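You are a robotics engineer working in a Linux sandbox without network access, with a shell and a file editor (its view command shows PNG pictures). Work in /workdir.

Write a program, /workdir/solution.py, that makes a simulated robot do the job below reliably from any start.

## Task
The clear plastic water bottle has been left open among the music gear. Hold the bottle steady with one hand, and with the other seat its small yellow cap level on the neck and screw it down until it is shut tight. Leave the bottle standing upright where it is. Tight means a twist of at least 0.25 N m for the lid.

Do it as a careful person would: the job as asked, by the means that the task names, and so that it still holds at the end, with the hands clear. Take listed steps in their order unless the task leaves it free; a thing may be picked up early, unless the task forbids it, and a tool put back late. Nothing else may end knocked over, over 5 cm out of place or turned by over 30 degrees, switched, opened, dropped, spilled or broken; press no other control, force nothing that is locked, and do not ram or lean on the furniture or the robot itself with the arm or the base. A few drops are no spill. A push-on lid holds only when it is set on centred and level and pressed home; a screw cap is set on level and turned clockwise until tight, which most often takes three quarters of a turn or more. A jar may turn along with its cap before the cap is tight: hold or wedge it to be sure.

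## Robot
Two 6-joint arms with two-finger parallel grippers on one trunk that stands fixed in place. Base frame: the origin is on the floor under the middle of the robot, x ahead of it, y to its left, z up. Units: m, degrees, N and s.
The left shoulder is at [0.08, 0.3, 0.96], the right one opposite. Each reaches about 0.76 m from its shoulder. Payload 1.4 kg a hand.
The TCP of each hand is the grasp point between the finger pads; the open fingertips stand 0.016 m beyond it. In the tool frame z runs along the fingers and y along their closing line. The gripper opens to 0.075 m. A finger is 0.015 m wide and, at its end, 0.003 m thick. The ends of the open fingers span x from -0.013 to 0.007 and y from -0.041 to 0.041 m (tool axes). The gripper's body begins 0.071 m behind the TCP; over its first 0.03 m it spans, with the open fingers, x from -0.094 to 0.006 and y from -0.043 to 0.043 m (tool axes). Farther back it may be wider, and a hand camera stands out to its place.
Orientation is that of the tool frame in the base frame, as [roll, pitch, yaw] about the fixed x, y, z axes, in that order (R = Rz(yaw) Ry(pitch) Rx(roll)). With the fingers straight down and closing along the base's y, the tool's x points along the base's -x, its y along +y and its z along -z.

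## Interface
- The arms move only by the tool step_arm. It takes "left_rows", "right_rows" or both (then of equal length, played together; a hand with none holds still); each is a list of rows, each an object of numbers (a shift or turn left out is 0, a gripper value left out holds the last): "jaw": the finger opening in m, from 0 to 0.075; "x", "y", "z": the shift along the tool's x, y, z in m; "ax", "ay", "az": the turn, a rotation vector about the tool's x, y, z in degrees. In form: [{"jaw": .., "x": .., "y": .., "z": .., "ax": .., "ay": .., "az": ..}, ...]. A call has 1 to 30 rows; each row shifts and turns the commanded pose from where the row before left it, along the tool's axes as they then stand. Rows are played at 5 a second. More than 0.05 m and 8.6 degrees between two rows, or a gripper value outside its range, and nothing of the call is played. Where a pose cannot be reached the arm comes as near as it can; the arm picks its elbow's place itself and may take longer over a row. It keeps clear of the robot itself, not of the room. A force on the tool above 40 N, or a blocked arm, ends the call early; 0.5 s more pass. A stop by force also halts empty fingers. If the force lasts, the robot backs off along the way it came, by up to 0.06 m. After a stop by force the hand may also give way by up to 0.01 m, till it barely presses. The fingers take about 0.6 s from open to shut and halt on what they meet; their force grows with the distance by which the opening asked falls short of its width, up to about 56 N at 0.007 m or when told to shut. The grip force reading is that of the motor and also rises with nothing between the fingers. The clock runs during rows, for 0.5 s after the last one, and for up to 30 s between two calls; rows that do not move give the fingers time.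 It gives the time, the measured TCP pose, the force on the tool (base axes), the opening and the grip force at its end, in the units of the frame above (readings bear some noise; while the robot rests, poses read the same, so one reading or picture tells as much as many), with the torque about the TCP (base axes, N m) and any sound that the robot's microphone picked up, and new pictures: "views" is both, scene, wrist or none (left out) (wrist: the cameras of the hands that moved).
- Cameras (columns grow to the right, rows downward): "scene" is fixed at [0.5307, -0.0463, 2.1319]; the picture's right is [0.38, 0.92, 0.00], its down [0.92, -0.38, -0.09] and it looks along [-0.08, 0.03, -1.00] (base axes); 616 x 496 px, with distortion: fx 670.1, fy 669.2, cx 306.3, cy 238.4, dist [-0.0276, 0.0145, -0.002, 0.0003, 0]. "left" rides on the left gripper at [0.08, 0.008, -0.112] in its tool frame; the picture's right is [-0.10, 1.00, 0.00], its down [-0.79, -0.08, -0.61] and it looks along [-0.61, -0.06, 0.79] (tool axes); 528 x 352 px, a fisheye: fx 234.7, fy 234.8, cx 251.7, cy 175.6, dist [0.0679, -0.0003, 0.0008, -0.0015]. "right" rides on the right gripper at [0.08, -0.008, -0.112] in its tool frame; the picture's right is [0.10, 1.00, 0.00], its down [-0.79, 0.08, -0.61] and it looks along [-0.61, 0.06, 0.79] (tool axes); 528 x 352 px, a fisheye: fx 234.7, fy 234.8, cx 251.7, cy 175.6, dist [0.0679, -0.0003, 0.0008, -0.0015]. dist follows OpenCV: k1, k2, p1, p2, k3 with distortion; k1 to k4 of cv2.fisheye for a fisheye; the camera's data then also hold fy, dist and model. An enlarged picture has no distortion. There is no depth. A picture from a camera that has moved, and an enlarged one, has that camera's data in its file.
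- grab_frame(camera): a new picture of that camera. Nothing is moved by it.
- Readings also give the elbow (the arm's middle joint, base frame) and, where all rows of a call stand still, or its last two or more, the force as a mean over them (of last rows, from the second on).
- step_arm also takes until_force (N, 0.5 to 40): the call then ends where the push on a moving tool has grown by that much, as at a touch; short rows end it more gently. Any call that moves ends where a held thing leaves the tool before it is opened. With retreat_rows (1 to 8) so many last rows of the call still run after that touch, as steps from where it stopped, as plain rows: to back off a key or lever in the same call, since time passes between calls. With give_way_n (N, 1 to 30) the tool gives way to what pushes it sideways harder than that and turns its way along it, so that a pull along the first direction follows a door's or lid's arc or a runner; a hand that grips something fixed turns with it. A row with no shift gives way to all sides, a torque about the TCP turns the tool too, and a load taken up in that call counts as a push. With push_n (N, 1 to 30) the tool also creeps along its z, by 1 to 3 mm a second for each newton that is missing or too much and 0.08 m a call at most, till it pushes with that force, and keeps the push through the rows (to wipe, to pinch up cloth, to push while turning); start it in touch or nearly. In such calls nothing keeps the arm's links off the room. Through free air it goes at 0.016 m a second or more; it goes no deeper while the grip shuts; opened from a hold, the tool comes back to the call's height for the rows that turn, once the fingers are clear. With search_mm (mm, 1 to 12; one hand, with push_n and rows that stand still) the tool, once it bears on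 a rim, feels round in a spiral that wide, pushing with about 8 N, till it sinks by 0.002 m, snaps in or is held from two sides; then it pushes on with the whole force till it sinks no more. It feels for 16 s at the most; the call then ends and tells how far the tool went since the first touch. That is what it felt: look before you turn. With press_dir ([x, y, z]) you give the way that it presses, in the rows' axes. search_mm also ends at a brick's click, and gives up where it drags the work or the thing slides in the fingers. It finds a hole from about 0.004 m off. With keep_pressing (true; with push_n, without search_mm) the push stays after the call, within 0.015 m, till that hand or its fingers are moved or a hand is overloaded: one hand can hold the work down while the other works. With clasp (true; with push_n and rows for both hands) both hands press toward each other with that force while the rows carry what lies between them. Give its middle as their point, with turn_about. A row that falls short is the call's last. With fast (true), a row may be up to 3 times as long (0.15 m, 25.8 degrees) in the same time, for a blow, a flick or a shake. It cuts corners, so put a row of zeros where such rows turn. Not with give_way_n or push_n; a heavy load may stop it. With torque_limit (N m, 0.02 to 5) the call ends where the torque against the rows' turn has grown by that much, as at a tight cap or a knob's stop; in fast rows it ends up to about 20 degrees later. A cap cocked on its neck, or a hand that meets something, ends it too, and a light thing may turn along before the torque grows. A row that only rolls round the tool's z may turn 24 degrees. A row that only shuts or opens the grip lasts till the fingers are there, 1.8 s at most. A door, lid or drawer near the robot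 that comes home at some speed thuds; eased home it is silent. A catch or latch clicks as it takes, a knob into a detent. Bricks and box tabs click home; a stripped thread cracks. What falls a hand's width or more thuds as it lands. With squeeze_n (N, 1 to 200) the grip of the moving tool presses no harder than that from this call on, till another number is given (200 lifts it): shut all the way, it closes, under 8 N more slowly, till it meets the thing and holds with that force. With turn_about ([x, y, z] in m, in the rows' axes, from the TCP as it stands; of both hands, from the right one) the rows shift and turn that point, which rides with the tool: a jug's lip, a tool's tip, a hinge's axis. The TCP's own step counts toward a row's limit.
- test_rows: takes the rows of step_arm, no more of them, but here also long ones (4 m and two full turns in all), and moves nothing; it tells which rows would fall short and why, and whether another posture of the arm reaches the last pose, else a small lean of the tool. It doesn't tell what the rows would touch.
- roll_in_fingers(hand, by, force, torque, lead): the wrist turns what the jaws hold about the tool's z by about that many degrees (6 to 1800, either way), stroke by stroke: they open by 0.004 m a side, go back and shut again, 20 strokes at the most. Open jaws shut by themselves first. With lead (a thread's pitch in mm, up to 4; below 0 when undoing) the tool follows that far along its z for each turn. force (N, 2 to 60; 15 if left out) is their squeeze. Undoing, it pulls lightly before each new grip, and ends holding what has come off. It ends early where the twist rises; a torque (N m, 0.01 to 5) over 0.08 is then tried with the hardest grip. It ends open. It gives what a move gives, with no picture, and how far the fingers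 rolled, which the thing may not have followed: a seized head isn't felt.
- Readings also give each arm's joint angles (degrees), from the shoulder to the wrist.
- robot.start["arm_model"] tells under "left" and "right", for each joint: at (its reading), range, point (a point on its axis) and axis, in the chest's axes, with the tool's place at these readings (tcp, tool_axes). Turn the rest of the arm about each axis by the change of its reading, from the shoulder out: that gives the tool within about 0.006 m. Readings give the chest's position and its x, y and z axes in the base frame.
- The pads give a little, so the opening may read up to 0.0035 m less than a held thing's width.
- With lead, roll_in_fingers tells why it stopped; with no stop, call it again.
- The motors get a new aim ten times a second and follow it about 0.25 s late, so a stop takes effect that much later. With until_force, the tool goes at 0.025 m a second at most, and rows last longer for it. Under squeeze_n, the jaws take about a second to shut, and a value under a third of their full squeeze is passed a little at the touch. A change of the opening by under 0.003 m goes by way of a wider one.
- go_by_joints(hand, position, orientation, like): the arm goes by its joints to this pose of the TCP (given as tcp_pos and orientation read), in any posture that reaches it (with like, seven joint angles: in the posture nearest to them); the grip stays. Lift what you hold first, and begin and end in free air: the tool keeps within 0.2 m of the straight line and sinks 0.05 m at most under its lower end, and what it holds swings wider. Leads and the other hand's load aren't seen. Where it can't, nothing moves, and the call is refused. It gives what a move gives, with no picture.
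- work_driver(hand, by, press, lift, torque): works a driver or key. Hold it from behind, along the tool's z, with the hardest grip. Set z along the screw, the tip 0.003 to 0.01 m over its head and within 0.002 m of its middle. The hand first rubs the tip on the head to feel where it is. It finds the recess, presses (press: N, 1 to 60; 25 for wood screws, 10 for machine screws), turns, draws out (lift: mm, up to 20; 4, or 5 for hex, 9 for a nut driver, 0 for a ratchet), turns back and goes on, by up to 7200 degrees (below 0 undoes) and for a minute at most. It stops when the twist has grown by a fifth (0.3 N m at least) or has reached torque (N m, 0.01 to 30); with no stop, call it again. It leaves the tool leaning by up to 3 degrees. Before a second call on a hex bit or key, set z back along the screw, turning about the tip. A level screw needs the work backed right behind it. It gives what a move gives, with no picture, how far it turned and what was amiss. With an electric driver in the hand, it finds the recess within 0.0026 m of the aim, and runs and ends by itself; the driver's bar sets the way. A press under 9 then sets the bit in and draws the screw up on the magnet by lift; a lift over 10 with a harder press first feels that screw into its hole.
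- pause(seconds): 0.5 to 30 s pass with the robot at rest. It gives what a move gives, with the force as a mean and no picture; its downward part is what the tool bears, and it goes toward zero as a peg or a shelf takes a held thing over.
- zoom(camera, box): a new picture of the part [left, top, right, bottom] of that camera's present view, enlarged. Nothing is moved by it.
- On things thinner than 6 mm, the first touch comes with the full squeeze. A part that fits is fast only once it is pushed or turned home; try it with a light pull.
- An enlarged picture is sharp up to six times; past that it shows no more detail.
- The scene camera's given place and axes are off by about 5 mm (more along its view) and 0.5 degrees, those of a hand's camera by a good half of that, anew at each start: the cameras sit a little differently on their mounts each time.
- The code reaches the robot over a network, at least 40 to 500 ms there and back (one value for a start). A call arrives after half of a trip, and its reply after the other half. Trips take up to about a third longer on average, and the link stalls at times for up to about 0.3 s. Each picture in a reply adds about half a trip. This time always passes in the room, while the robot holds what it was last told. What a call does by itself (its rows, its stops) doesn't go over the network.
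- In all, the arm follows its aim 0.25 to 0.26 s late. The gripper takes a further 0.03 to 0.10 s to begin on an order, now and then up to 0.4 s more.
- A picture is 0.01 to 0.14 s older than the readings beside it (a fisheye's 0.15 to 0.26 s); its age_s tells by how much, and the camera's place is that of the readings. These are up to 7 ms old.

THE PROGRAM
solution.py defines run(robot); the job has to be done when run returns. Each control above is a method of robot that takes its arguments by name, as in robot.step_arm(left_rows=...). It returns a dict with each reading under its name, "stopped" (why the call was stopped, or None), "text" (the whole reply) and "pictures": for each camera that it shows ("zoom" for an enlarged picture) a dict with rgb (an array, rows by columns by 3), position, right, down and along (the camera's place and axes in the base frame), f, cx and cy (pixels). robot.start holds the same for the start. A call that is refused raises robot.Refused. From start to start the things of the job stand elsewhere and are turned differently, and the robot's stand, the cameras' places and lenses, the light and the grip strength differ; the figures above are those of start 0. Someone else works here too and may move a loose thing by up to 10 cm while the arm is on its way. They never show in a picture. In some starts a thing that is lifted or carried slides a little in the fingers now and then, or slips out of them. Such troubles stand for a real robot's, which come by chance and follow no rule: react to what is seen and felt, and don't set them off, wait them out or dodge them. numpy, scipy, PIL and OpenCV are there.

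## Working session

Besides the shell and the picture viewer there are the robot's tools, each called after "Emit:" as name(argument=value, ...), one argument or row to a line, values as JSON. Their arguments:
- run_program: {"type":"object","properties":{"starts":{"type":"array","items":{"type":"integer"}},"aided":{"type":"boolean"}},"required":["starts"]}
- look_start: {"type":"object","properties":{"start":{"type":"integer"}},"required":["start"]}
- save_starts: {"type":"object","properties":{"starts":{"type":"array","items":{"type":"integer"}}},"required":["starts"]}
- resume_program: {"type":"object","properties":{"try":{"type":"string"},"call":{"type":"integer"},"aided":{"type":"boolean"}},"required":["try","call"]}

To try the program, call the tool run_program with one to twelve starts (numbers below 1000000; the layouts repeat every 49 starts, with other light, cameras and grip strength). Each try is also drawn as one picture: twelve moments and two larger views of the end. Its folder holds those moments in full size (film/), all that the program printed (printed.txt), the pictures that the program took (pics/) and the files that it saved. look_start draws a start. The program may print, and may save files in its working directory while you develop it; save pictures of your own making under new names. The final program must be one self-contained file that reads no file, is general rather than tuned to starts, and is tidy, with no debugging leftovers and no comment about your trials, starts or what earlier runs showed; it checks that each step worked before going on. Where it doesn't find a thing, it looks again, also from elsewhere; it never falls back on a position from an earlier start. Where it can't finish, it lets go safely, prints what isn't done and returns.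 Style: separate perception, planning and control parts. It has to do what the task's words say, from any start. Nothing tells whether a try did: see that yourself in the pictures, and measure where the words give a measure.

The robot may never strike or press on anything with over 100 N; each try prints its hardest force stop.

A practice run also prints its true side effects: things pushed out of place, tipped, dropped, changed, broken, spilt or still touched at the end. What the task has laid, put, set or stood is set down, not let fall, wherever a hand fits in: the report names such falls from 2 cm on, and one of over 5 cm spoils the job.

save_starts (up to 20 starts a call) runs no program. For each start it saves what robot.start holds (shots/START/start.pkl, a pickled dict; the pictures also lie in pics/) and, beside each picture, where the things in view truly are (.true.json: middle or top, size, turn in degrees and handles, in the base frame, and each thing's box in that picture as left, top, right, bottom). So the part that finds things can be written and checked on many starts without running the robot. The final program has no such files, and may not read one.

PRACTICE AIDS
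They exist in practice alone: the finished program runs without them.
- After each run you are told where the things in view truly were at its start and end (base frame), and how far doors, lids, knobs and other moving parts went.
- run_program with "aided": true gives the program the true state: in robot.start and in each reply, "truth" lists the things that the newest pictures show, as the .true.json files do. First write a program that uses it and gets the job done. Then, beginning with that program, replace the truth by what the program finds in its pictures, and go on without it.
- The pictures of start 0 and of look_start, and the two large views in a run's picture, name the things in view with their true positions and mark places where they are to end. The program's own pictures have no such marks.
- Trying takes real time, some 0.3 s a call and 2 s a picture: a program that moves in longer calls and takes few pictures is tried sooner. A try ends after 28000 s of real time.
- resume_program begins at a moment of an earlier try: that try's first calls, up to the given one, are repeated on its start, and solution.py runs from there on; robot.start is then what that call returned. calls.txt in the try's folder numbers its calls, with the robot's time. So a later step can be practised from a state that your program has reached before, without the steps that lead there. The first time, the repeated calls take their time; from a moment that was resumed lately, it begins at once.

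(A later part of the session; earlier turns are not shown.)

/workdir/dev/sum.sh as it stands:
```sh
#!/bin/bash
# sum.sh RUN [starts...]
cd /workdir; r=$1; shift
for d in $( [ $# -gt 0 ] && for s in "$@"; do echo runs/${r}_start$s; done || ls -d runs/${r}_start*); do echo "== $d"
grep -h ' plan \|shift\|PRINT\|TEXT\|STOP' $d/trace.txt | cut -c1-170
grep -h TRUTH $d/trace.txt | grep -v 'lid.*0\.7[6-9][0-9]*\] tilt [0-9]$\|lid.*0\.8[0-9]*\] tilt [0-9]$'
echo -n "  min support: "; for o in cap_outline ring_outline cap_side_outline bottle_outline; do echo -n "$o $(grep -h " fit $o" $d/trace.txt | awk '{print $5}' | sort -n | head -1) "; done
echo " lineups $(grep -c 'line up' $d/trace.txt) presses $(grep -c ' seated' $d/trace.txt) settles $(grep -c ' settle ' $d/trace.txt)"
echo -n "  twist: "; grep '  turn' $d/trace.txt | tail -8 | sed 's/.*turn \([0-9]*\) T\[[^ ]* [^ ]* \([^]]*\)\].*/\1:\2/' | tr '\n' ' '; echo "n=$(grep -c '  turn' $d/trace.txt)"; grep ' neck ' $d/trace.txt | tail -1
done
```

Emit:
run_program(
  starts=[167,216,171,166,155,180,152,177,188,175,186,193],
  aided=true,
)

```text
start 167: the program ran to its end; ended at 288 s after 223 calls; force stops 0; side effects: none; picture: runs/049_start167/film.png
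truly, at the start (base frame, m): water bottle middle [0.582, -0.117, 0.856], turned 126.0 degrees; tape record key middle [0.479, 0.306, 0.793], slid to -0.0 (shut 0.0, open 0.002); tape play key middle [0.501, 0.284, 0.793], slid to -0.0 (shut 0.0, open 0.002); tape rewind key middle [0.524, 0.261, 0.793], slid to -0.0 (shut 0.0, open 0.002); cassette middle [0.389, 0.403, 0.756], turned -37.0 degrees; tape stop key middle [0.547, 0.238, 0.793], slid to -0.0 (shut 0.0, open 0.002); tape recorder lid middle [0.57, 0.33, 0.807], turned to -0.0 degrees (shut 0.0, open 100.0); cassette middle [0.456, 0.47, 0.756], turned -46.0 degrees; tape recorder middle [0.587, 0.346, 0.778], turned -45.0 degrees; sponge middle [0.265, 0.506, 0.766]; cassette middle [0.523, 0.537, 0.756], turned -55.0 degrees; rechargeable battery middle [0.304, 0.575, 0.757], turned -5.0 degrees; marker pen middle [0.696, 0.265, 0.759], turned 40.0 degrees; velvet record brush middle [0.665, 0.127, 0.763], turned -35.0 degrees; rechargeable battery middle [0.324, 0.621, 0.757], turned -35.0 degrees; lid middle [0.651, -0.085, 0.756], turned -45.0 degrees
truly, at the end (base frame, m): water bottle middle [0.581, -0.12, 0.856], turned 125.0 degrees; lid middle [0.581, -0.12, 0.96], turned 112.0 degrees; tape record key middle [0.479, 0.306, 0.793], slid to -0.0 (shut 0.0, open 0.002); tape play key middle [0.501, 0.284, 0.793], slid to -0.0 (shut 0.0, open 0.002); tape rewind key middle [0.524, 0.261, 0.793], slid to -0.0 (shut 0.0, open 0.002); tape stop key middle [0.547, 0.238, 0.793], slid to -0.0 (shut 0.0, open 0.002); tape recorder lid middle [0.57, 0.33, 0.807], turned to -0.0 degrees (shut 0.0, open 100.0); cassette middle [0.389, 0.403, 0.756], turned -37.0 degrees; tape recorder middle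 [0.587, 0.346, 0.778], turned -45.0 degrees; cassette middle [0.456, 0.47, 0.756], turned -46.0 degrees; sponge middle [0.265, 0.506, 0.766]; velvet record brush middle [0.665, 0.127, 0.763], turned -35.0 degrees
truly, parts that move: tape record key slides from 0 (shut) to 2 (open) mm: -0 at the start, -0 to -0 on the way, -0 at the end; tape play key slides from 0 (shut) to 2 (open) mm: -0 at the start, -0 to -0 on the way, -0 at the end; tape rewind key slides from 0 (shut) to 2 (open) mm: -0 at the start, -0 to -0 on the way, -0 at the end; tape stop key slides from 0 (shut) to 2 (open) mm: -0 at the start, -0 to -0 on the way, -0 at the end; tape recorder lid turns from 0 (shut) to 100 (open) degrees: -0 at the start, -0 to -0 on the way, -0 at the end; speed switch slides from 0 (shut) to 30 (open) mm: 0 at the start, 0 to 0 on the way, 0 at the end; platter turns from 0 (shut) to 360 (open) degrees: -0 at the start, -0 to -0 on the way, -0 at the end; record player start key slides from 0 (shut) to 2 (open) mm: -0 at the start, -0 to -0 on the way, -0 at the end
The cap is screwed on tight.
The bottle stands free.
calls 223 clock 288.1

start 216: the program ran to its end; ended at 392 s after 286 calls; force stops 1, the hardest at 40 N; side effects: none; picture: runs/049_start216/film.png
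truly, at the start (base frame, m): water bottle middle [0.582, -0.117, 0.856], turned 126.0 degrees; tape record key middle [0.479, 0.306, 0.793], slid to -0.0 (shut 0.0, open 0.002); tape play key middle [0.501, 0.284, 0.793], slid to -0.0 (shut 0.0, open 0.002); tape rewind key middle [0.524, 0.261, 0.793], slid to -0.0 (shut 0.0, open 0.002); cassette middle [0.389, 0.403, 0.756], turned -37.0 degrees; tape stop key middle [0.547, 0.238, 0.793], slid to -0.0 (shut 0.0, open 0.002); tape recorder lid middle [0.57, 0.33, 0.807], turned to -0.0 degrees (shut 0.0, open 100.0); cassette middle [0.456, 0.47, 0.756], turned -46.0 degrees; tape recorder middle [0.587, 0.346, 0.778], turned -45.0 degrees; sponge middle [0.265, 0.506, 0.766]; cassette middle [0.523, 0.537, 0.756], turned -55.0 degrees; rechargeable battery middle [0.304, 0.575, 0.757], turned -5.0 degrees; marker pen middle [0.696, 0.265, 0.759], turned 40.0 degrees; velvet record brush middle [0.665, 0.127, 0.763], turned -35.0 degrees; rechargeable battery middle [0.324, 0.621, 0.757], turned -35.0 degrees; lid middle [0.651, -0.085, 0.756], turned -45.0 degrees
truly, at the end (base frame, m): water bottle middle [0.581, -0.117, 0.856], turned 126.0 degrees; lid middle [0.581, -0.117, 0.96], turned 107.0 degrees; tape record key middle [0.479, 0.306, 0.793], slid to -0.0 (shut 0.0, open 0.002); tape play key middle [0.501, 0.284, 0.793], slid to -0.0 (shut 0.0, open 0.002); tape rewind key middle [0.524, 0.261, 0.793], slid to -0.0 (shut 0.0, open 0.002); tape stop key middle [0.547, 0.238, 0.793], slid to -0.0 (shut 0.0, open 0.002); tape recorder lid middle [0.57, 0.33, 0.807], turned to -0.0 degrees (shut 0.0, open 100.0); cassette middle [0.389, 0.403, 0.756], turned -37.0 degrees; tape recorder middle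 [0.587, 0.346, 0.778], turned -45.0 degrees; cassette middle [0.456, 0.47, 0.756], turned -46.0 degrees; sponge middle [0.265, 0.506, 0.766]; velvet record brush middle [0.665, 0.127, 0.763], turned -35.0 degrees
truly, parts that move: tape record key slides from 0 (shut) to 2 (open) mm: -0 at the start, -0 to -0 on the way, -0 at the end; tape play key slides from 0 (shut) to 2 (open) mm: -0 at the start, -0 to -0 on the way, -0 at the end; tape rewind key slides from 0 (shut) to 2 (open) mm: -0 at the start, -0 to -0 on the way, -0 at the end; tape stop key slides from 0 (shut) to 2 (open) mm: -0 at the start, -0 to -0 on the way, -0 at the end; tape recorder lid turns from 0 (shut) to 100 (open) degrees: -0 at the start, -0 to -0 on the way, -0 at the end; speed switch slides from 0 (shut) to 30 (open) mm: 0 at the start, 0 to 0 on the way, 0 at the end; platter turns from 0 (shut) to 360 (open) degrees: -0 at the start, -0 to -0 on the way, -0 at the end; record player volume knob turns from -140 (shut) to 140 (open) degrees: -140 at the start, -140 to -140 on the way, -140 at the end
Setback: stopped in row 3 (left hand): the force on the tool passed its limit at 40 N (the readings are from after the stop); the commanded pose is now the measured one.
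The cap is screwed on tight.
The bottle stands free.
calls 286 clock 391.1

start 171: the program ran to its end; ended at 425 s after 266 calls; force stops 0; side effects: none; picture: runs/049_start171/film.png
truly, at the start (base frame, m): water bottle middle [0.59, -0.136, 0.856], turned -29.0 degrees; tape record key middle [0.479, 0.306, 0.793], slid to -0.0 (shut 0.0, open 0.002); tape play key middle [0.501, 0.284, 0.793], slid to -0.0 (shut 0.0, open 0.002); tape rewind key middle [0.524, 0.261, 0.793], slid to -0.0 (shut 0.0, open 0.002); cassette middle [0.389, 0.403, 0.756], turned -37.0 degrees; tape stop key middle [0.547, 0.238, 0.793], slid to -0.0 (shut 0.0, open 0.002); tape recorder lid middle [0.57, 0.33, 0.807], turned to -0.0 degrees (shut 0.0, open 100.0); cassette middle [0.456, 0.47, 0.756], turned -46.0 degrees; tape recorder middle [0.587, 0.346, 0.778], turned -45.0 degrees; sponge middle [0.265, 0.506, 0.766]; cassette middle [0.523, 0.537, 0.756], turned -55.0 degrees; rechargeable battery middle [0.304, 0.575, 0.757], turned -5.0 degrees; marker pen middle [0.696, 0.265, 0.759], turned 40.0 degrees; velvet record brush middle [0.665, 0.127, 0.763], turned -35.0 degrees; rechargeable battery middle [0.324, 0.621, 0.757], turned -35.0 degrees; lid middle [0.651, -0.085, 0.756], turned -45.0 degrees
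truly, at the end (base frame, m): water bottle middle [0.592, -0.134, 0.856], turned -29.0 degrees; lid middle [0.592, -0.134, 0.96], turned 118.0 degrees; tape record key middle [0.479, 0.306, 0.793], slid to -0.0 (shut 0.0, open 0.002); tape play key middle [0.501, 0.284, 0.793], slid to -0.0 (shut 0.0, open 0.002); tape rewind key middle [0.524, 0.261, 0.793], slid to -0.0 (shut 0.0, open 0.002); tape stop key middle [0.547, 0.238, 0.793], slid to -0.0 (shut 0.0, open 0.002); tape recorder lid middle [0.57, 0.33, 0.807], turned to -0.0 degrees (shut 0.0, open 100.0); cassette middle [0.389, 0.403, 0.756], turned -37.0 degrees; tape recorder middle [0.587, 0.346, 0.778], turned -45.0 degrees; cassette middle [0.456, 0.47, 0.756], turned -46.0 degrees; sponge middle [0.265, 0.506, 0.766]; velvet record brush middle [0.665, 0.127, 0.763], turned -35.0 degrees
truly, parts that move: tape record key slides from 0 (shut) to 2 (open) mm: -0 at the start, -0 to -0 on the way, -0 at the end; tape play key slides from 0 (shut) to 2 (open) mm: -0 at the start, -0 to -0 on the way, -0 at the end; tape rewind key slides from 0 (shut) to 2 (open) mm: -0 at the start, -0 to -0 on the way, -0 at the end; tape stop key slides from 0 (shut) to 2 (open) mm: -0 at the start, -0 to -0 on the way, -0 at the end; tape recorder lid turns from 0 (shut) to 100 (open) degrees: -0 at the start, -0 to -0 on the way, -0 at the end; speed switch slides from 0 (shut) to 30 (open) mm: 0 at the start, 0 to 0 on the way, 0 at the end; platter turns from 0 (shut) to 360 (open) degrees: -0 at the start, -0 to -0 on the way, -0 at the end; record player volume knob turns from -140 (shut) to 140 (open) degrees: -140 at the start, -140 to -140 on the way, -140 at the end
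Setback: the cap lies too far for this pinch of the left hand.
The cap is screwed on tight.
The bottle stands free.
calls 266 clock 424.6

start 166: the program ran to its end; ended at 407 s after 277 calls; force stops 0; side effects: none; picture: runs/049_start166/film.png
truly, at the start (base frame, m): water bottle middle [0.611, 0.055, 0.856], turned 135.0 degrees; tape record key middle [0.514, 0.412, 0.793], slid to -0.0 (shut 0.0, open 0.002); tape play key middle [0.537, 0.39, 0.793], slid to -0.0 (shut 0.0, open 0.002); tape rewind key middle [0.559, 0.367, 0.793], slid to -0.0 (shut 0.0, open 0.002); tape stop key middle [0.582, 0.344, 0.793], slid to -0.0 (shut 0.0, open 0.002); cassette middle [0.424, 0.509, 0.756], turned -37.0 degrees; tape recorder lid middle [0.606, 0.436, 0.807], turned to -0.0 degrees (shut 0.0, open 100.0); tape recorder middle [0.622, 0.453, 0.778], turned -45.0 degrees; cassette middle [0.491, 0.576, 0.756], turned -46.0 degrees; velvet record brush middle [0.7, 0.233, 0.763], turned -35.0 degrees; sponge middle [0.301, 0.612, 0.766]; marker pen middle [0.732, 0.371, 0.759], turned 40.0 degrees; top desk drawers desk drawer middle [0.495, 0.255, 0.504], slid to 0.0 (shut 0.0, open 0.385); cassette middle [0.559, 0.643, 0.756], turned -55.0 degrees; rechargeable battery middle [0.34, 0.681, 0.757], turned -5.0 degrees; lid middle [0.686, 0.021, 0.756], turned -45.0 degrees
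truly, at the end (base frame, m): water bottle middle [0.61, 0.053, 0.856], turned 134.0 degrees; lid middle [0.61, 0.053, 0.96], turned 39.0 degrees; tape record key middle [0.514, 0.412, 0.793], slid to -0.0 (shut 0.0, open 0.002); tape play key middle [0.537, 0.39, 0.793], slid to -0.0 (shut 0.0, open 0.002); tape rewind key middle [0.559, 0.367, 0.793], slid to -0.0 (shut 0.0, open 0.002); tape stop key middle [0.582, 0.344, 0.793], slid to -0.0 (shut 0.0, open 0.002); tape recorder lid middle [0.606, 0.436, 0.807], turned to -0.0 degrees (shut 0.0, open 100.0); cassette middle [0.424, 0.509, 0.756], turned -37.0 degrees; tape recorder middle [0.622, 0.453, 0.778], turned -45.0 degrees
truly, parts that move: tape record key slides from 0 (shut) to 2 (open) mm: -0 at the start, -0 to -0 on the way, -0 at the end; tape play key slides from 0 (shut) to 2 (open) mm: -0 at the start, -0 to -0 on the way, -0 at the end; tape rewind key slides from 0 (shut) to 2 (open) mm: -0 at the start, -0 to -0 on the way, -0 at the end; tape stop key slides from 0 (shut) to 2 (open) mm: -0 at the start, -0 to -0 on the way, -0 at the end; tape recorder lid turns from 0 (shut) to 100 (open) degrees: -0 at the start, -0 to -0 on the way, -0 at the end; top desk drawers desk drawer slides from 0 (shut) to 385 (open) mm: 0 at the start, 0 to 0 on the way, 0 at the end; speed switch slides from 0 (shut) to 30 (open) mm: 0 at the start, 0 to 0 on the way, 0 at the end; record player start key slides from 0 (shut) to 2 (open) mm: -0 at the start, -0 to -0 on the way, -0 at the end
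Setback: the cap lies too far for this pinch of the right hand.
The cap is screwed on tight.
The bottle stands free.
calls 277 clock 406.4

start 155: the program ran to its end; ended at 352 s after 278 calls; force stops 0; side effects: none; picture: runs/049_start155/film.png
truly, at the start (base frame, m): water bottle middle [0.597, 0.065, 0.856], turned 49.0 degrees; tape record key middle [0.514, 0.412, 0.793], slid to -0.0 (shut 0.0, open 0.002); tape play key middle [0.537, 0.39, 0.793], slid to -0.0 (shut 0.0, open 0.002); tape rewind key middle [0.559, 0.367, 0.793], slid to -0.0 (shut 0.0, open 0.002); tape stop key middle [0.582, 0.344, 0.793], slid to -0.0 (shut 0.0, open 0.002); cassette middle [0.424, 0.509, 0.756], turned -37.0 degrees; tape recorder lid middle [0.606, 0.436, 0.807], turned to -0.0 degrees (shut 0.0, open 100.0); tape recorder middle [0.622, 0.453, 0.778], turned -45.0 degrees; cassette middle [0.491, 0.576, 0.756], turned -46.0 degrees; velvet record brush middle [0.7, 0.233, 0.763], turned -35.0 degrees; sponge middle [0.301, 0.612, 0.766]; marker pen middle [0.732, 0.371, 0.759], turned 40.0 degrees; cassette middle [0.559, 0.643, 0.756], turned -55.0 degrees; top desk drawers desk drawer middle [0.495, 0.255, 0.504], slid to 0.0 (shut 0.0, open 0.385); rechargeable battery middle [0.34, 0.681, 0.757], turned -5.0 degrees; lid middle [0.686, 0.021, 0.756], turned -45.0 degrees
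truly, at the end (base frame, m): water bottle middle [0.6, 0.065, 0.856], turned 41.0 degrees; lid middle [0.6, 0.065, 0.96], turned 33.0 degrees; tape record key middle [0.514, 0.412, 0.793], slid to -0.0 (shut 0.0, open 0.002); tape play key middle [0.537, 0.39, 0.793], slid to -0.0 (shut 0.0, open 0.002); tape rewind key middle [0.559, 0.367, 0.793], slid to -0.0 (shut 0.0, open 0.002); tape stop key middle [0.582, 0.344, 0.793], slid to -0.0 (shut 0.0, open 0.002); tape recorder lid middle [0.606, 0.436, 0.807], turned to -0.0 degrees (shut 0.0, open 100.0); cassette middle [0.424, 0.509, 0.756], turned -37.0 degrees
truly, parts that move: tape record key slides from 0 (shut) to 2 (open) mm: -0 at the start, -0 to -0 on the way, -0 at the end; tape play key slides from 0 (shut) to 2 (open) mm: -0 at the start, -0 to -0 on the way, -0 at the end; tape rewind key slides from 0 (shut) to 2 (open) mm: -0 at the start, -0 to -0 on the way, -0 at the end; tape stop key slides from 0 (shut) to 2 (open) mm: -0 at the start, -0 to -0 on the way, -0 at the end; tape recorder lid turns from 0 (shut) to 100 (open) degrees: -0 at the start, -0 to -0 on the way, -0 at the end; top desk drawers desk drawer slides from 0 (shut) to 385 (open) mm: 0 at the start, 0 to 0 on the way, 0 at the end; record player start key slides from 0 (shut) to 2 (open) mm: -0 at the start, -0 to -0 on the way, -0 at the end; record player volume knob turns from -140 (shut) to 140 (open) degrees: -140 at the start, -140 to -140 on the way, -140 at the end
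Setback: the cap lies too far for this pinch of the right hand.
The cap is screwed on tight.
The bottle stands free.
calls 278 clock 351.9

start 180: the program ran to its end; ended at 341 s after 257 calls; force stops 0; side effects: none; picture: runs/049_start180/film.png
truly, at the start (base frame, m): water bottle middle [0.581, 0.018, 0.856], turned -87.0 degrees; tape play key middle [0.501, 0.425, 0.793], slid to -0.0 (shut 0.0, open 0.002); tape rewind key middle [0.524, 0.402, 0.793], slid to -0.0 (shut 0.0, open 0.002); tape record key middle [0.479, 0.448, 0.793], slid to -0.0 (shut 0.0, open 0.002); tape stop key middle [0.547, 0.38, 0.793], slid to -0.0 (shut 0.0, open 0.002); tape recorder lid middle [0.57, 0.471, 0.807], turned to -0.0 degrees (shut 0.0, open 100.0); cassette middle [0.389, 0.544, 0.756], turned -37.0 degrees; tape recorder middle [0.587, 0.488, 0.778], turned -45.0 degrees; velvet record brush middle [0.665, 0.269, 0.763], turned -35.0 degrees; cassette middle [0.456, 0.612, 0.756], turned -46.0 degrees; marker pen middle [0.696, 0.407, 0.759], turned 40.0 degrees; lid middle [0.651, 0.057, 0.756], turned -45.0 degrees; sponge middle [0.265, 0.647, 0.766]; top desk drawers desk drawer middle [0.46, 0.29, 0.504], slid to 0.0 (shut 0.0, open 0.385); cassette middle [0.523, 0.679, 0.756], turned -55.0 degrees; rechargeable battery middle [0.304, 0.716, 0.757], turned -5.0 degrees
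truly, at the end (base frame, m): water bottle middle [0.583, 0.014, 0.856], turned -88.0 degrees; lid middle [0.583, 0.014, 0.96], turned 80.0 degrees; tape rewind key middle [0.524, 0.402, 0.793], slid to -0.0 (shut 0.0, open 0.002); tape play key middle [0.501, 0.425, 0.793], slid to -0.0 (shut 0.0, open 0.002); tape stop key middle [0.547, 0.38, 0.793], slid to -0.0 (shut 0.0, open 0.002); tape record key middle [0.479, 0.448, 0.793], slid to -0.0 (shut 0.0, open 0.002); tape recorder lid middle [0.57, 0.471, 0.807], turned to -0.0 degrees (shut 0.0, open 100.0); cassette middle [0.389, 0.544, 0.756], turned -37.0 degrees; velvet record brush middle [0.665, 0.269, 0.763], turned -35.0 degrees
truly, parts that move: tape play key slides from 0 (shut) to 2 (open) mm: -0 at the start, -0 to -0 on the way, -0 at the end; tape rewind key slides from 0 (shut) to 2 (open) mm: -0 at the start, -0 to -0 on the way, -0 at the end; tape record key slides from 0 (shut) to 2 (open) mm: -0 at the start, -0 to -0 on the way, -0 at the end; tape stop key slides from 0 (shut) to 2 (open) mm: -0 at the start, -0 to -0 on the way, -0 at the end; tape recorder lid turns from 0 (shut) to 100 (open) degrees: -0 at the start, -0 to -0 on the way, -0 at the end; top desk drawers desk drawer slides from 0 (shut) to 385 (open) mm: 0 at the start, 0 to 0 on the way, 0 at the end; speed switch slides from 0 (shut) to 30 (open) mm: 0 at the start, 0 to 0 on the way, 0 at the end; platter turns from 0 (shut) to 360 (open) degrees: -0 at the start, -0 to -0 on the way, -0 at the end
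The cap is screwed on tight.
The bottle stands free.
calls 257 clock 340.6

start 152: the program ran to its end; ended at 337 s after 205 calls; force stops 0; side effects: none; picture: runs/049_start152/film.png
truly, at the start (base frame, m): water bottle middle [0.589, 0.135, 0.856], turned -74.0 degrees; tape play key middle [0.501, 0.425, 0.793], slid to -0.0 (shut 0.0, open 0.002); tape rewind key middle [0.524, 0.402, 0.793], slid to -0.0 (shut 0.0, open 0.002); tape record key middle [0.479, 0.448, 0.793], slid to -0.0 (shut 0.0, open 0.002); tape stop key middle [0.547, 0.38, 0.793], slid to -0.0 (shut 0.0, open 0.002); tape recorder lid middle [0.57, 0.471, 0.807], turned to -0.0 degrees (shut 0.0, open 100.0); cassette middle [0.389, 0.544, 0.756], turned -37.0 degrees; tape recorder middle [0.587, 0.488, 0.778], turned -45.0 degrees; velvet record brush middle [0.665, 0.269, 0.763], turned -35.0 degrees; cassette middle [0.456, 0.612, 0.756], turned -46.0 degrees; marker pen middle [0.696, 0.407, 0.759], turned 40.0 degrees; lid middle [0.651, 0.057, 0.756], turned -45.0 degrees; top desk drawers desk drawer middle [0.46, 0.29, 0.504], slid to 0.0 (shut 0.0, open 0.385); sponge middle [0.265, 0.647, 0.766]; cassette middle [0.523, 0.679, 0.756], turned -55.0 degrees; rechargeable battery middle [0.304, 0.716, 0.757], turned -5.0 degrees
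truly, at the end (base frame, m): water bottle middle [0.591, 0.134, 0.856], turned -75.0 degrees; lid middle [0.591, 0.134, 0.96], turned 12.0 degrees; tape rewind key middle [0.524, 0.402, 0.793], slid to -0.0 (shut 0.0, open 0.002); tape play key middle [0.501, 0.425, 0.793], slid to -0.0 (shut 0.0, open 0.002); tape record key middle [0.479, 0.448, 0.793], slid to -0.0 (shut 0.0, open 0.002); tape recorder lid middle [0.57, 0.471, 0.807], turned to -0.0 degrees (shut 0.0, open 100.0); cassette middle [0.389, 0.544, 0.756], turned -37.0 degrees; velvet record brush middle [0.665, 0.269, 0.763], turned -35.0 degrees; tape recorder middle [0.587, 0.488, 0.778], turned -45.0 degrees
truly, parts that move: tape play key slides from 0 (shut) to 2 (open) mm: -0 at the start, -0 to -0 on the way, -0 at the end; tape rewind key slides from 0 (shut) to 2 (open) mm: -0 at the start, -0 to -0 on the way, -0 at the end; tape record key slides from 0 (shut) to 2 (open) mm: -0 at the start, -0 to -0 on the way, -0 at the end; tape stop key slides from 0 (shut) to 2 (open) mm: -0 at the start, -0 to -0 on the way, -0 at the end; tape recorder lid turns from 0 (shut) to 100 (open) degrees: -0 at the start, -0 to -0 on the way, -0 at the end; top desk drawers desk drawer slides from 0 (shut) to 385 (open) mm: 0 at the start, 0 to 0 on the way, 0 at the end; platter turns from 0 (shut) to 360 (open) degrees: -0 at the start, -0 to -0 on the way, -0 at the end; tonearm turns from 14 (shut) to -2 (open) degrees: 13.9 at the start, 13.9 to 13.9 on the way, 13.9 at the end
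The cap is screwed on tight.
The bottle stands free.
calls 205 clock 336.2

start 177: the program ran to its end; ended at 303 s after 245 calls; force stops 0; side effects: none; picture: runs/049_start177/film.png
truly, at the start (base frame, m): water bottle middle [0.473, 0.083, 0.856], turned -101.0 degrees; tape record key middle [0.514, 0.412, 0.793], slid to -0.0 (shut 0.0, open 0.002); tape play key middle [0.537, 0.39, 0.793], slid to -0.0 (shut 0.0, open 0.002); tape rewind key middle [0.559, 0.367, 0.793], slid to -0.0 (shut 0.0, open 0.002); tape stop key middle [0.582, 0.344, 0.793], slid to -0.0 (shut 0.0, open 0.002); cassette middle [0.424, 0.509, 0.756], turned -37.0 degrees; tape recorder lid middle [0.606, 0.436, 0.807], turned to -0.0 degrees (shut 0.0, open 100.0); tape recorder middle [0.622, 0.453, 0.778], turned -45.0 degrees; cassette middle [0.491, 0.576, 0.756], turned -46.0 degrees; velvet record brush middle [0.7, 0.233, 0.763], turned -35.0 degrees; sponge middle [0.301, 0.612, 0.766]; marker pen middle [0.732, 0.371, 0.759], turned 40.0 degrees; top desk drawers desk drawer middle [0.495, 0.255, 0.504], slid to 0.0 (shut 0.0, open 0.385); cassette middle [0.559, 0.643, 0.756], turned -55.0 degrees; rechargeable battery middle [0.34, 0.681, 0.757], turned -5.0 degrees; lid middle [0.686, 0.021, 0.756], turned -45.0 degrees
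truly, at the end (base frame, m): water bottle middle [0.471, 0.08, 0.856], turned -102.0 degrees; lid middle [0.471, 0.08, 0.96], turned 92.0 degrees; tape record key middle [0.514, 0.412, 0.793], slid to -0.0 (shut 0.0, open 0.002); tape play key middle [0.537, 0.39, 0.793], slid to -0.0 (shut 0.0, open 0.002); tape rewind key middle [0.559, 0.367, 0.793], slid to -0.0 (shut 0.0, open 0.002); tape stop key middle [0.582, 0.344, 0.793], slid to -0.0 (shut 0.0, open 0.002); tape recorder lid middle [0.606, 0.436, 0.807], turned to -0.0 degrees (shut 0.0, open 100.0); cassette middle [0.424, 0.509, 0.756], turned -37.0 degrees
truly, parts that move: tape record key slides from 0 (shut) to 2 (open) mm: -0 at the start, -0 to -0 on the way, -0 at the end; tape play key slides from 0 (shut) to 2 (open) mm: -0 at the start, -0 to -0 on the way, -0 at the end; tape rewind key slides from 0 (shut) to 2 (open) mm: -0 at the start, -0 to -0 on the way, -0 at the end; tape stop key slides from 0 (shut) to 2 (open) mm: -0 at the start, -0 to -0 on the way, -0 at the end; tape recorder lid turns from 0 (shut) to 100 (open) degrees: -0 at the start, -0 to -0 on the way, -0 at the end; top desk drawers desk drawer slides from 0 (shut) to 385 (open) mm: 0 at the start, 0 to 0 on the way, 0 at the end; platter turns from 0 (shut) to 360 (open) degrees: -0 at the start, -0 to -0 on the way, -0 at the end; tonearm turns from 14 (shut) to -2 (open) degrees: 13.9 at the start, 13.9 to 13.9 on the way, 13.9 at the end
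Setback: the cap lies too far for this pinch of the right hand.
Setback: the cap lies too far for this pinch of the left hand.
The cap is screwed on tight.
The bottle stands free.
calls 245 clock 302.6

start 188: the program ran to its end; ended at 235 s after 189 calls; force stops 0; side effects: none; picture: runs/049_start188/film.png
truly, at the start (base frame, m): water bottle middle [0.545, 0.107, 0.856], turned 29.0 degrees; tape play key middle [0.537, 0.39, 0.793], slid to -0.0 (shut 0.0, open 0.002); tape rewind key middle [0.559, 0.367, 0.793], slid to -0.0 (shut 0.0, open 0.002); tape stop key middle [0.582, 0.344, 0.793], slid to -0.0 (shut 0.0, open 0.002); cassette middle [0.424, 0.509, 0.756], turned -37.0 degrees; tape recorder lid middle [0.606, 0.436, 0.807], turned to -0.0 degrees (shut 0.0, open 100.0); tape recorder middle [0.622, 0.453, 0.778], turned -45.0 degrees; cassette middle [0.491, 0.576, 0.756], turned -46.0 degrees; velvet record brush middle [0.7, 0.233, 0.763], turned -35.0 degrees; sponge middle [0.301, 0.612, 0.766]; marker pen middle [0.732, 0.371, 0.759], turned 40.0 degrees; top desk drawers desk drawer middle [0.495, 0.255, 0.504], slid to 0.0 (shut 0.0, open 0.385); cassette middle [0.559, 0.643, 0.756], turned -55.0 degrees; rechargeable battery middle [0.34, 0.681, 0.757], turned -5.0 degrees; lid middle [0.686, 0.021, 0.756], turned -45.0 degrees; rechargeable battery middle [0.36, 0.727, 0.757], turned -35.0 degrees
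truly, at the end (base frame, m): water bottle middle [0.545, 0.105, 0.856], turned 27.0 degrees; lid middle [0.545, 0.105, 0.96], turned 37.0 degrees; tape record key middle [0.514, 0.412, 0.793], slid to -0.0 (shut 0.0, open 0.002); tape play key middle [0.537, 0.39, 0.793], slid to -0.0 (shut 0.0, open 0.002); tape rewind key middle [0.559, 0.367, 0.793], slid to -0.0 (shut 0.0, open 0.002); tape stop key middle [0.582, 0.344, 0.793], slid to -0.0 (shut 0.0, open 0.002); tape recorder lid middle [0.606, 0.436, 0.807], turned to -0.0 degrees (shut 0.0, open 100.0); cassette middle [0.424, 0.509, 0.756], turned -37.0 degrees; tape recorder middle [0.622, 0.453, 0.778], turned -45.0 degrees
truly, parts that move: tape play key slides from 0 (shut) to 2 (open) mm: -0 at the start, -0 to -0 on the way, -0 at the end; tape rewind key slides from 0 (shut) to 2 (open) mm: -0 at the start, -0 to -0 on the way, -0 at the end; tape stop key slides from 0 (shut) to 2 (open) mm: -0 at the start, -0 to -0 on the way, -0 at the end; tape recorder lid turns from 0 (shut) to 100 (open) degrees: -0 at the start, -0 to -0 on the way, -0 at the end; top desk drawers desk drawer slides from 0 (shut) to 385 (open) mm: 0 at the start, 0 to 0 on the way, 0 at the end; speed switch slides from 0 (shut) to 30 (open) mm: 0 at the start, 0 to 0 on the way, 0 at the end; record player start key slides from 0 (shut) to 2 (open) mm: -0 at the start, -0 to -0 on the way, -0 at the end; platter turns from 0 (shut) to 360 (open) degrees: -0 at the start, -0 to -0 on the way, -0 at the end
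The cap is screwed on tight.
The bottle stands free.
calls 189 clock 235.1

start 175: the program ran to its end; ended at 354 s after 231 calls; force stops 0; side effects: none; picture: runs/049_start175/film.png
truly, at the start (base frame, m): water bottle middle [0.548, -0.001, 0.856], turned 113.0 degrees; tape record key middle [0.479, 0.377, 0.793], slid to -0.0 (shut 0.0, open 0.002); tape play key middle [0.501, 0.354, 0.793], slid to -0.0 (shut 0.0, open 0.002); tape rewind key middle [0.524, 0.332, 0.793], slid to -0.0 (shut 0.0, open 0.002); tape stop key middle [0.547, 0.309, 0.793], slid to -0.0 (shut 0.0, open 0.002); tape recorder lid middle [0.57, 0.401, 0.807], turned to -0.0 degrees (shut 0.0, open 100.0); cassette middle [0.389, 0.474, 0.756], turned -37.0 degrees; tape recorder middle [0.587, 0.417, 0.778], turned -45.0 degrees; cassette middle [0.456, 0.541, 0.756], turned -46.0 degrees; velvet record brush middle [0.665, 0.198, 0.763], turned -35.0 degrees; marker pen middle [0.696, 0.336, 0.759], turned 40.0 degrees; sponge middle [0.265, 0.576, 0.766]; cassette middle [0.523, 0.608, 0.756], turned -55.0 degrees; rechargeable battery middle [0.304, 0.645, 0.757], turned -5.0 degrees; top desk drawers desk drawer middle [0.46, 0.22, 0.504], slid to 0.0 (shut 0.0, open 0.385); lid middle [0.651, -0.014, 0.756], turned -45.0 degrees
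truly, at the end (base frame, m): water bottle middle [0.548, -0.001, 0.856], turned 112.0 degrees; tape record key middle [0.479, 0.377, 0.793], slid to -0.0 (shut 0.0, open 0.002); tape play key middle [0.501, 0.354, 0.793], slid to -0.0 (shut 0.0, open 0.002); lid middle [0.548, -0.001, 0.96], turned 60.0 degrees; tape rewind key middle [0.524, 0.332, 0.793], slid to -0.0 (shut 0.0, open 0.002); tape stop key middle [0.547, 0.309, 0.793], slid to -0.0 (shut 0.0, open 0.002); tape recorder lid middle [0.57, 0.401, 0.807], turned to -0.0 degrees (shut 0.0, open 100.0); cassette middle [0.389, 0.474, 0.756], turned -37.0 degrees; tape recorder middle [0.587, 0.417, 0.778], turned -45.0 degrees; velvet record brush middle [0.665, 0.198, 0.763], turned -35.0 degrees; cassette middle [0.456, 0.541, 0.756], turned -46.0 degrees
truly, parts that move: tape record key slides from 0 (shut) to 2 (open) mm: -0 at the start, -0 to -0 on the way, -0 at the end; tape play key slides from 0 (shut) to 2 (open) mm: -0 at the start, -0 to -0 on the way, -0 at the end; tape rewind key slides from 0 (shut) to 2 (open) mm: -0 at the start, -0 to -0 on the way, -0 at the end; tape stop key slides from 0 (shut) to 2 (open) mm: -0 at the start, -0 to -0 on the way, -0 at the end; tape recorder lid turns from 0 (shut) to 100 (open) degrees: -0 at the start, -0 to -0 on the way, -0 at the end; top desk drawers desk drawer slides from 0 (shut) to 385 (open) mm: 0 at the start, 0 to 0 on the way, 0 at the end; speed switch slides from 0 (shut) to 30 (open) mm: 0 at the start, 0 to 0 on the way, 0 at the end; record player start key slides from 0 (shut) to 2 (open) mm: -0 at the start, -0 to -0 on the way, -0 at the end
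The cap is screwed on tight.
The bottle stands free.
calls 231 clock 353.3

start 186: the program ran to its end; ended at 228 s after 180 calls; force stops 0; side effects: none; picture: runs/049_start186/film.png
truly, at the start (base frame, m): water bottle middle [0.561, 0.109, 0.856], turned 62.0 degrees; tape record key middle [0.514, 0.412, 0.793], slid to -0.0 (shut 0.0, open 0.002); tape play key middle [0.537, 0.39, 0.793], slid to -0.0 (shut 0.0, open 0.002); tape rewind key middle [0.559, 0.367, 0.793], slid to -0.0 (shut 0.0, open 0.002); tape stop key middle [0.582, 0.344, 0.793], slid to -0.0 (shut 0.0, open 0.002); cassette middle [0.424, 0.509, 0.756], turned -37.0 degrees; tape recorder lid middle [0.606, 0.436, 0.807], turned to -0.0 degrees (shut 0.0, open 100.0); tape recorder middle [0.622, 0.453, 0.778], turned -45.0 degrees; cassette middle [0.491, 0.576, 0.756], turned -46.0 degrees; velvet record brush middle [0.7, 0.233, 0.763], turned -35.0 degrees; sponge middle [0.301, 0.612, 0.766]; marker pen middle [0.732, 0.371, 0.759], turned 40.0 degrees; top desk drawers desk drawer middle [0.495, 0.255, 0.504], slid to 0.0 (shut 0.0, open 0.385); cassette middle [0.559, 0.643, 0.756], turned -55.0 degrees; rechargeable battery middle [0.34, 0.681, 0.757], turned -5.0 degrees; lid middle [0.686, 0.021, 0.756], turned -45.0 degrees
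truly, at the end (base frame, m): water bottle middle [0.564, 0.108, 0.856], turned 60.0 degrees; lid middle [0.564, 0.108, 0.96], turned 34.0 degrees; tape record key middle [0.514, 0.412, 0.793], slid to -0.0 (shut 0.0, open 0.002); tape play key middle [0.537, 0.39, 0.793], slid to -0.0 (shut 0.0, open 0.002); tape rewind key middle [0.559, 0.367, 0.793], slid to -0.0 (shut 0.0, open 0.002); tape stop key middle [0.582, 0.344, 0.793], slid to -0.0 (shut 0.0, open 0.002); tape recorder lid middle [0.606, 0.436, 0.807], turned to -0.0 degrees (shut 0.0, open 100.0); cassette middle [0.424, 0.509, 0.756], turned -37.0 degrees; tape recorder middle [0.622, 0.453, 0.778], turned -45.0 degrees
truly, parts that move: tape record key slides from 0 (shut) to 2 (open) mm: -0 at the start, -0 to -0 on the way, -0 at the end; tape play key slides from 0 (shut) to 2 (open) mm: -0 at the start, -0 to -0 on the way, -0 at the end; tape rewind key slides from 0 (shut) to 2 (open) mm: -0 at the start, -0 to -0 on the way, -0 at the end; tape stop key slides from 0 (shut) to 2 (open) mm: -0 at the start, -0 to -0 on the way, -0 at the end; tape recorder lid turns from 0 (shut) to 100 (open) degrees: -0 at the start, -0 to -0 on the way, -0 at the end; top desk drawers desk drawer slides from 0 (shut) to 385 (open) mm: 0 at the start, 0 to 0 on the way, 0 at the end; speed switch slides from 0 (shut) to 30 (open) mm: 0 at the start, 0 to 0 on the way, 0 at the end; record player start key slides from 0 (shut) to 2 (open) mm: -0 at the start, -0 to -0 on the way, -0 at the end
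The cap is screwed on tight.
The bottle stands free.
calls 180 clock 228.0

start 193: the program ran to its end; ended at 277 s after 187 calls; force stops 0; side effects: none; picture: runs/049_start193/film.png
truly, at the start (base frame, m): water bottle middle [0.526, 0.102, 0.856], turned -90.0 degrees; tape record key middle [0.479, 0.377, 0.793], slid to -0.0 (shut 0.0, open 0.002); tape play key middle [0.501, 0.354, 0.793], slid to -0.0 (shut 0.0, open 0.002); tape rewind key middle [0.524, 0.332, 0.793], slid to -0.0 (shut 0.0, open 0.002); tape stop key middle [0.547, 0.309, 0.793], slid to -0.0 (shut 0.0, open 0.002); tape recorder lid middle [0.57, 0.401, 0.807], turned to -0.0 degrees (shut 0.0, open 100.0); cassette middle [0.389, 0.474, 0.756], turned -37.0 degrees; tape recorder middle [0.587, 0.417, 0.778], turned -45.0 degrees; cassette middle [0.456, 0.541, 0.756], turned -46.0 degrees; velvet record brush middle [0.665, 0.198, 0.763], turned -35.0 degrees; sponge middle [0.265, 0.576, 0.766]; marker pen middle [0.696, 0.336, 0.759], turned 40.0 degrees; cassette middle [0.523, 0.608, 0.756], turned -55.0 degrees; rechargeable battery middle [0.304, 0.645, 0.757], turned -5.0 degrees; top desk drawers desk drawer middle [0.46, 0.22, 0.504], slid to 0.0 (shut 0.0, open 0.385); lid middle [0.651, -0.014, 0.756], turned -45.0 degrees
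truly, at the end (base frame, m): water bottle middle [0.522, 0.096, 0.856], turned -94.0 degrees; lid middle [0.522, 0.096, 0.96], turned 79.0 degrees; tape record key middle [0.479, 0.377, 0.793], slid to -0.0 (shut 0.0, open 0.002); tape play key middle [0.501, 0.354, 0.793], slid to -0.0 (shut 0.0, open 0.002); tape rewind key middle [0.524, 0.332, 0.793], slid to -0.0 (shut 0.0, open 0.002); tape stop key middle [0.547, 0.309, 0.793], slid to -0.0 (shut 0.0, open 0.002); tape recorder lid middle [0.57, 0.401, 0.807], turned to -0.0 degrees (shut 0.0, open 100.0); cassette middle [0.389, 0.474, 0.756], turned -37.0 degrees; tape recorder middle [0.587, 0.417, 0.778], turned -45.0 degrees; velvet record brush middle [0.665, 0.198, 0.763], turned -35.0 degrees; cassette middle [0.456, 0.541, 0.756], turned -46.0 degrees
truly, parts that move: tape record key slides from 0 (shut) to 2 (open) mm: -0 at the start, -0 to -0 on the way, -0 at the end; tape play key slides from 0 (shut) to 2 (open) mm: -0 at the start, -0 to -0 on the way, -0 at the end; tape rewind key slides from 0 (shut) to 2 (open) mm: -0 at the start, -0 to -0 on the way, -0 at the end; tape stop key slides from 0 (shut) to 2 (open) mm: -0 at the start, -0 to -0 on the way, -0 at the end; tape recorder lid turns from 0 (shut) to 100 (open) degrees: -0 at the start, -0 to -0 on the way, -0 at the end; top desk drawers desk drawer slides from 0 (shut) to 385 (open) mm: 0 at the start, 0 to 0 on the way, 0 at the end; record player start key slides from 0 (shut) to 2 (open) mm: -0 at the start, -0 to -0 on the way, -0 at the end; platter turns from 0 (shut) to 360 (open) degrees: -0 at the start, -0 to -0 on the way, -0 at the end
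The cap is screwed on tight.
The bottle stands free.
calls 187 clock 276.6
```

```bash
cd /workdir && dev/sum.sh 049 2>&1 | cut -c1-200
```

```text
== runs/049_start152
 18  21.5 plan 0.014 Pinch(left az30 l54 b0 s-1)
204 336.2 PRINT The cap is screwed on tight.
205 336.2 PRINT The bottle stands free.
  min support: cap_outline 0.802 ring_outline 0.810 cap_side_outline 0.764 bottle_outline 0.726  lineups 4 presses 3 settles 2
  twist: 16:0.02 23:0.07 31:0.06 39:0.09 47:0.21 54:0.33 62:0.48 70:0.65 n=36
193 309.8 neck [0.2 -0.8 203.7] [0.0 -1.3] h [8.2 -0.1 14.9] | w[591 135 857] y-75 t0 l[591 135 960] y11 t0
== runs/049_start155
 16  17.7 plan -0.015 Pinch(left az6 l54 b0 s-1)
 24  22.8 shift 0.012 Pinch(right az48 l54 b0 s-1) [603.4 -52.6 750.0]
 32  34.1 PRINT Setback: the cap lies too far for this pinch of the right hand.
 39  41.3 plan -0.015 Pinch(left az11 l54 b0 s-1)
 47  46.1 shift 0.006 Pinch(right az28 l54 b8 s4) [621.2 -35.4 750.0]
 82  95.4 plan 0.026 Pinch(left az7 l54 b0 s-1)
277 351.9 PRINT The cap is screwed on tight.
278 351.9 PRINT The bottle stands free.
104 122.9 TRUTH lid [0.628, -0.041, 0.757] -> [0.621, -0.031, 0.759] tilt 2
  min support: cap_outline 0.878 ring_outline 0.618 cap_side_outline 0.784 bottle_outline 0.739  lineups 4 presses 3 settles 2
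  twist: 51:0.09 58:0.11 65:0.14 7:0.24 14:0.43 22:0.46 29:0.52 36:0.60 n=39
266 332.1 neck [1.2 -1.3 203.5] [0.4 0.4] h [10.6 -0.7 11.8] | w[600 65 857] y41 t0 l[600 66 960] y32 t0
== runs/049_start166
 16  19.6 plan -0.003 Pinch(right az57 l54 b0 s-1)
 24  27.5 shift 0.007 Pinch(right az50 l54 b8 s-1) [673.4 -22.2 750.0]
 32  40.7 PRINT Setback: the cap lies too far for this pinch of the right hand.
 39  48.5 plan -0.009 Pinch(right az45 l54 b0 s-1)
 47  56.1 shift -0.000 Pinch(right az40 l54 b8 s-1) [631.0 -29.7 750.0]
 82 110.1 plan 0.030 Pinch(right az60 l54 b0 s-1)
146 209.9 TEXT right hand out of reach, approached as far as the arm can: row 12 (row 12: the arm is stretched; short by 0.006 m and 0.0 degrees)
276 406.4 PRINT The cap is screwed on tight.
277 406.4 PRINT The bottle stands free.
  min support: cap_outline 0.781 ring_outline 0.744 cap_side_outline 0.637 bottle_outline 0.798  lineups 5 presses 1 settles 13
  twist: 45:0.07 52:0.10 8:0.15 15:0.23 22:0.36 30:0.46 38:0.61 45:0.72 n=38
265 384.6 neck [1.9 1.1 203.5] [1.0 1.6] h [8.3 -1.0 14.1] | w[609 53 857] y134 t1 l[608 54 960] y38 t1
== runs/049_start167
 16  17.6 plan -0.013 Pinch(right az-32 l54 b0 s-1)
 24  22.8 shift 0.001 Pinch(left az-45 l54 b-8 s-1) [656.7 9.5 750.0]
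 58  66.2 plan 0.030 Pinch(right az2 l54 b0 s-1)
222 288.1 PRINT The cap is screwed on tight.
223 288.1 PRINT The bottle stands free.
  min support: cap_outline 0.825 ring_outline 0.842 cap_side_outline 0.574 bottle_outline 0.739  lineups 2 presses 1 settles 6
  twist: 16:0.05 23:0.04 31:0.14 39:0.15 47:0.24 54:0.35 62:0.47 70:0.73 n=36
211 265.9 neck [1.1 0.1 203.9] [-0.8 -0.7] h [9.9 -1.2 16.1] | w[580 -118 857] y125 t1 l[580 -116 960] y112 t1
== runs/049_start171
 17  22.2 plan -0.007 Pinch(right az-37 l54 b0 s-1)
 25  31.0 shift 0.012 Pinch(left az-46 l54 b-8 s-1) [658.6 -23.0 750.0]
 37  53.4 PRINT Setback: the cap lies too far for this pinch of the left hand.
 45  64.1 plan -0.007 Pinch(right az-37 l54 b0 s-1)
 53  72.9 shift 0.005 Pinch(left az-33 l54 b-8 s-1) [658.6 -23.0 750.0]
 89 131.3 plan 0.031 Pinch(right az-6 l54 b0 s-1)
265 424.6 PRINT The cap is screwed on tight.
266 424.6 PRINT The bottle stands free.
  min support: cap_outline 0.826 ring_outline 0.763 cap_side_outline 0.593 bottle_outline 0.637  lineups 2 presses 1 settles 15
  twist: 31:0.08 39:0.11 47:0.22 54:0.31 62:0.46 70:0.49 8:0.58 16:0.69 n=38
254 399.9 neck [-0.1 0.1 203.8] [-0.2 0.4] h [10.3 -1.3 14.0] | w[592 -133 857] y-30 t0 l[591 -133 960] y117 t0
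== runs/049_start175
 36  42.4 plan 0.026 Pinch(right az66 l54 b0 s-1)
230 353.3 PRINT The cap is screwed on tight.
231 353.3 PRINT The bottle stands free.
  min support: cap_outline 0.835 ring_outline 0.734 cap_side_outline 0.721 bottle_outline 0.747  lineups 3 presses 2 settles 13
  twist: 23:0.06 31:0.14 39:0.08 47:0.23 54:0.37 62:0.48 70:0.63 8:0.76 n=37
219 330.4 neck [-0.0 -0.2 203.9] [-0.5 0.7] h [9.8 0.1 18.4] | w[548 -1 857] y112 t0 l[548 -1 960] y60 t0
== runs/049_start177
 17  17.7 plan 0.015 Pinch(right az27 l54 b0 s-1)
 27  31.4 PRINT Setback: the cap lies too far for this pinch of the right hand.
 35  39.0 plan 0.014 Pinch(left az-49 l54 b0 s-1)
 44  51.8 PRINT Setback: the cap lies too far for this pinch of the left hand.
 52  58.8 plan 0.003 Pinch(left az-41 l54 b0 s-1)
 60  64.2 shift 0.012 Pinch(right az27 l54 b0 s2) [656.6 30.0 750.0]
 94 109.2 plan 0.037 Pinch(right az29 l54 b0 s-1)
244 302.6 PRINT The cap is screwed on tight.
245 302.6 PRINT The bottle stands free.
  min support: cap_outline 0.763 ring_outline 0.721 cap_side_outline 0.730 bottle_outline 0.801  lineups 2 presses 1 settles 3
  twist: 16:0.09 23:0.14 31:0.06 39:0.20 47:0.14 54:0.40 62:0.49 70:0.74 n=36
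233 281.9 neck [1.4 0.3 203.8] [-0.9 -0.7] h [7.9 0.1 14.6] | w[470 81 857] y-103 t1 l[470 83 960] y92 t1
== runs/049_start180
 34  33.5 plan 0.001 Pinch(left az-66 l54 b0 s-1)
 41  37.8 shift 0.011 Pinch(left az-59 l54 b-8 s-1) [667.9 68.8 750.0]
 79  87.6 plan 0.030 Pinch(left az-50 l54 b0 s-1)
256 340.6 PRINT The cap is screwed on tight.
257 340.6 PRINT The bottle stands free.
 67  74.8 TRUTH lid [0.652, 0.059, 0.76] -> [0.65, 0.093, 0.757] tilt 1
 68  76.3 TRUTH lid [0.65, 0.093, 0.757] -> [0.663, 0.09, 0.757] tilt 2
  min support: cap_outline 0.840 ring_outline 0.755 cap_side_outline 0.556 bottle_outline 0.738  lineups 2 presses 2 settles 12
  twist: 55:0.15 62:0.08 8:0.08 16:0.13 23:0.29 31:0.46 39:0.43 47:0.77 n=36
245 319.5 neck [0.9 -1.6 203.9] [-0.2 -0.5] h [10.6 -1.5 13.2] | w[584 15 857] y-89 t1 l[584 17 960] y80 t1
== runs/049_start186
 16  17.9 plan 0.012 Pinch(left az-2 l54 b0 s-1)
 24  23.2 shift 0.013 Pinch(right az26 l54 b0 s-1) None
179 228.0 PRINT The cap is screwed on tight.
180 228.0 PRINT The bottle stands free.
  min support: cap_outline 0.840 ring_outline 0.845 cap_side_outline 0.663 bottle_outline 0.760  lineups 2 presses 1 settles 8
  twist: 16:0.09 23:0.01 31:0.08 39:0.12 47:0.20 54:0.40 62:0.44 70:0.69 n=36
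168 207.0 neck [-0.4 0.9 204.1] [-0.3 -0.4] h [9.8 -1.4 14.1] | w[564 109 857] y60 t1 l[565 110 960] y33 t1
== runs/049_start188
 16  17.2 plan 0.015 Pinch(left az5 l54 b0 s-1)
188 235.1 PRINT The cap is screwed on tight.
189 235.1 PRINT The bottle stands free.
  min support: cap_outline 0.904 ring_outline 0.783 cap_side_outline 0.705 bottle_outline 0.735  lineups 2 presses 1 settles 3
  twist: 39:0.19 47:0.21 54:0.45 62:0.50 70:0.64 8:0.53 16:0.56 23:0.68 n=39
177 216.6 neck [1.9 -0.8 203.8] [-1.1 1.2] h [11.0 0.1 13.3] | w[547 108 857] y26 t2 l[549 112 961] y37 t2
== runs/049_start193
 17  19.5 plan 0.062 Pinch(right az26 l54 b0 s-1)
186 276.6 PRINT The cap is screwed on tight.
187 276.6 PRINT The bottle stands free.
  min support: cap_outline 0.900 ring_outline 0.676 cap_side_outline 0.701 bottle_outline 0.822  lineups 2 presses 1 settles 7
  twist: 39:0.01 47:0.12 54:0.10 62:0.33 70:0.33 8:0.43 16:0.54 23:0.88 n=37
175 254.3 neck [0.8 1.8 203.4] [-0.1 1.4] h [9.6 -1.4 18.0] | w[521 96 857] y-94 t0 l[521 97 960] y79 t0
== runs/049_start216
 17  18.8 plan -0.012 Pinch(right az-35 l54 b0 s-1)
 25  25.8 shift 0.001 Pinch(left az-45 l54 b-8 s-1) [673.1 0.3 750.0]
 40  48.5 STOPPED stopped in row 3 (left hand): the force on the tool passed its limit at 40 N (the readings are from after the stop); the commanded pose is now the measu
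 43  51.9 PRINT Setback: stopped in row 3 (left hand): the force on the tool passed its limit at 40 N (the readings are from after the stop); the commanded pose is now th
 54  63.4 plan -0.012 Pinch(right az-35 l54 b0 s-1)
 62  70.6 shift 0.001 Pinch(left az-45 l54 b-8 s-1) [673.1 0.3 750.0]
101 123.1 plan 0.026 Pinch(right az8 l54 b0 s-1)
285 391.1 PRINT The cap is screwed on tight.
286 391.1 PRINT The bottle stands free.
  min support: cap_outline 0.832 ring_outline 0.844 cap_side_outline 0.692 bottle_outline 0.736  lineups 3 presses 2 settles 20
  twist: 16:0.14 23:0.11 31:0.14 39:0.17 47:0.30 54:0.39 62:0.49 70:0.66 n=36
274 367.3 neck [0.9 0.0 203.9] [-1.2 -0.7] h [6.7 0.1 15.5] | w[581 -116 857] y125 t1 l[581 -114 960] y107 t1
```

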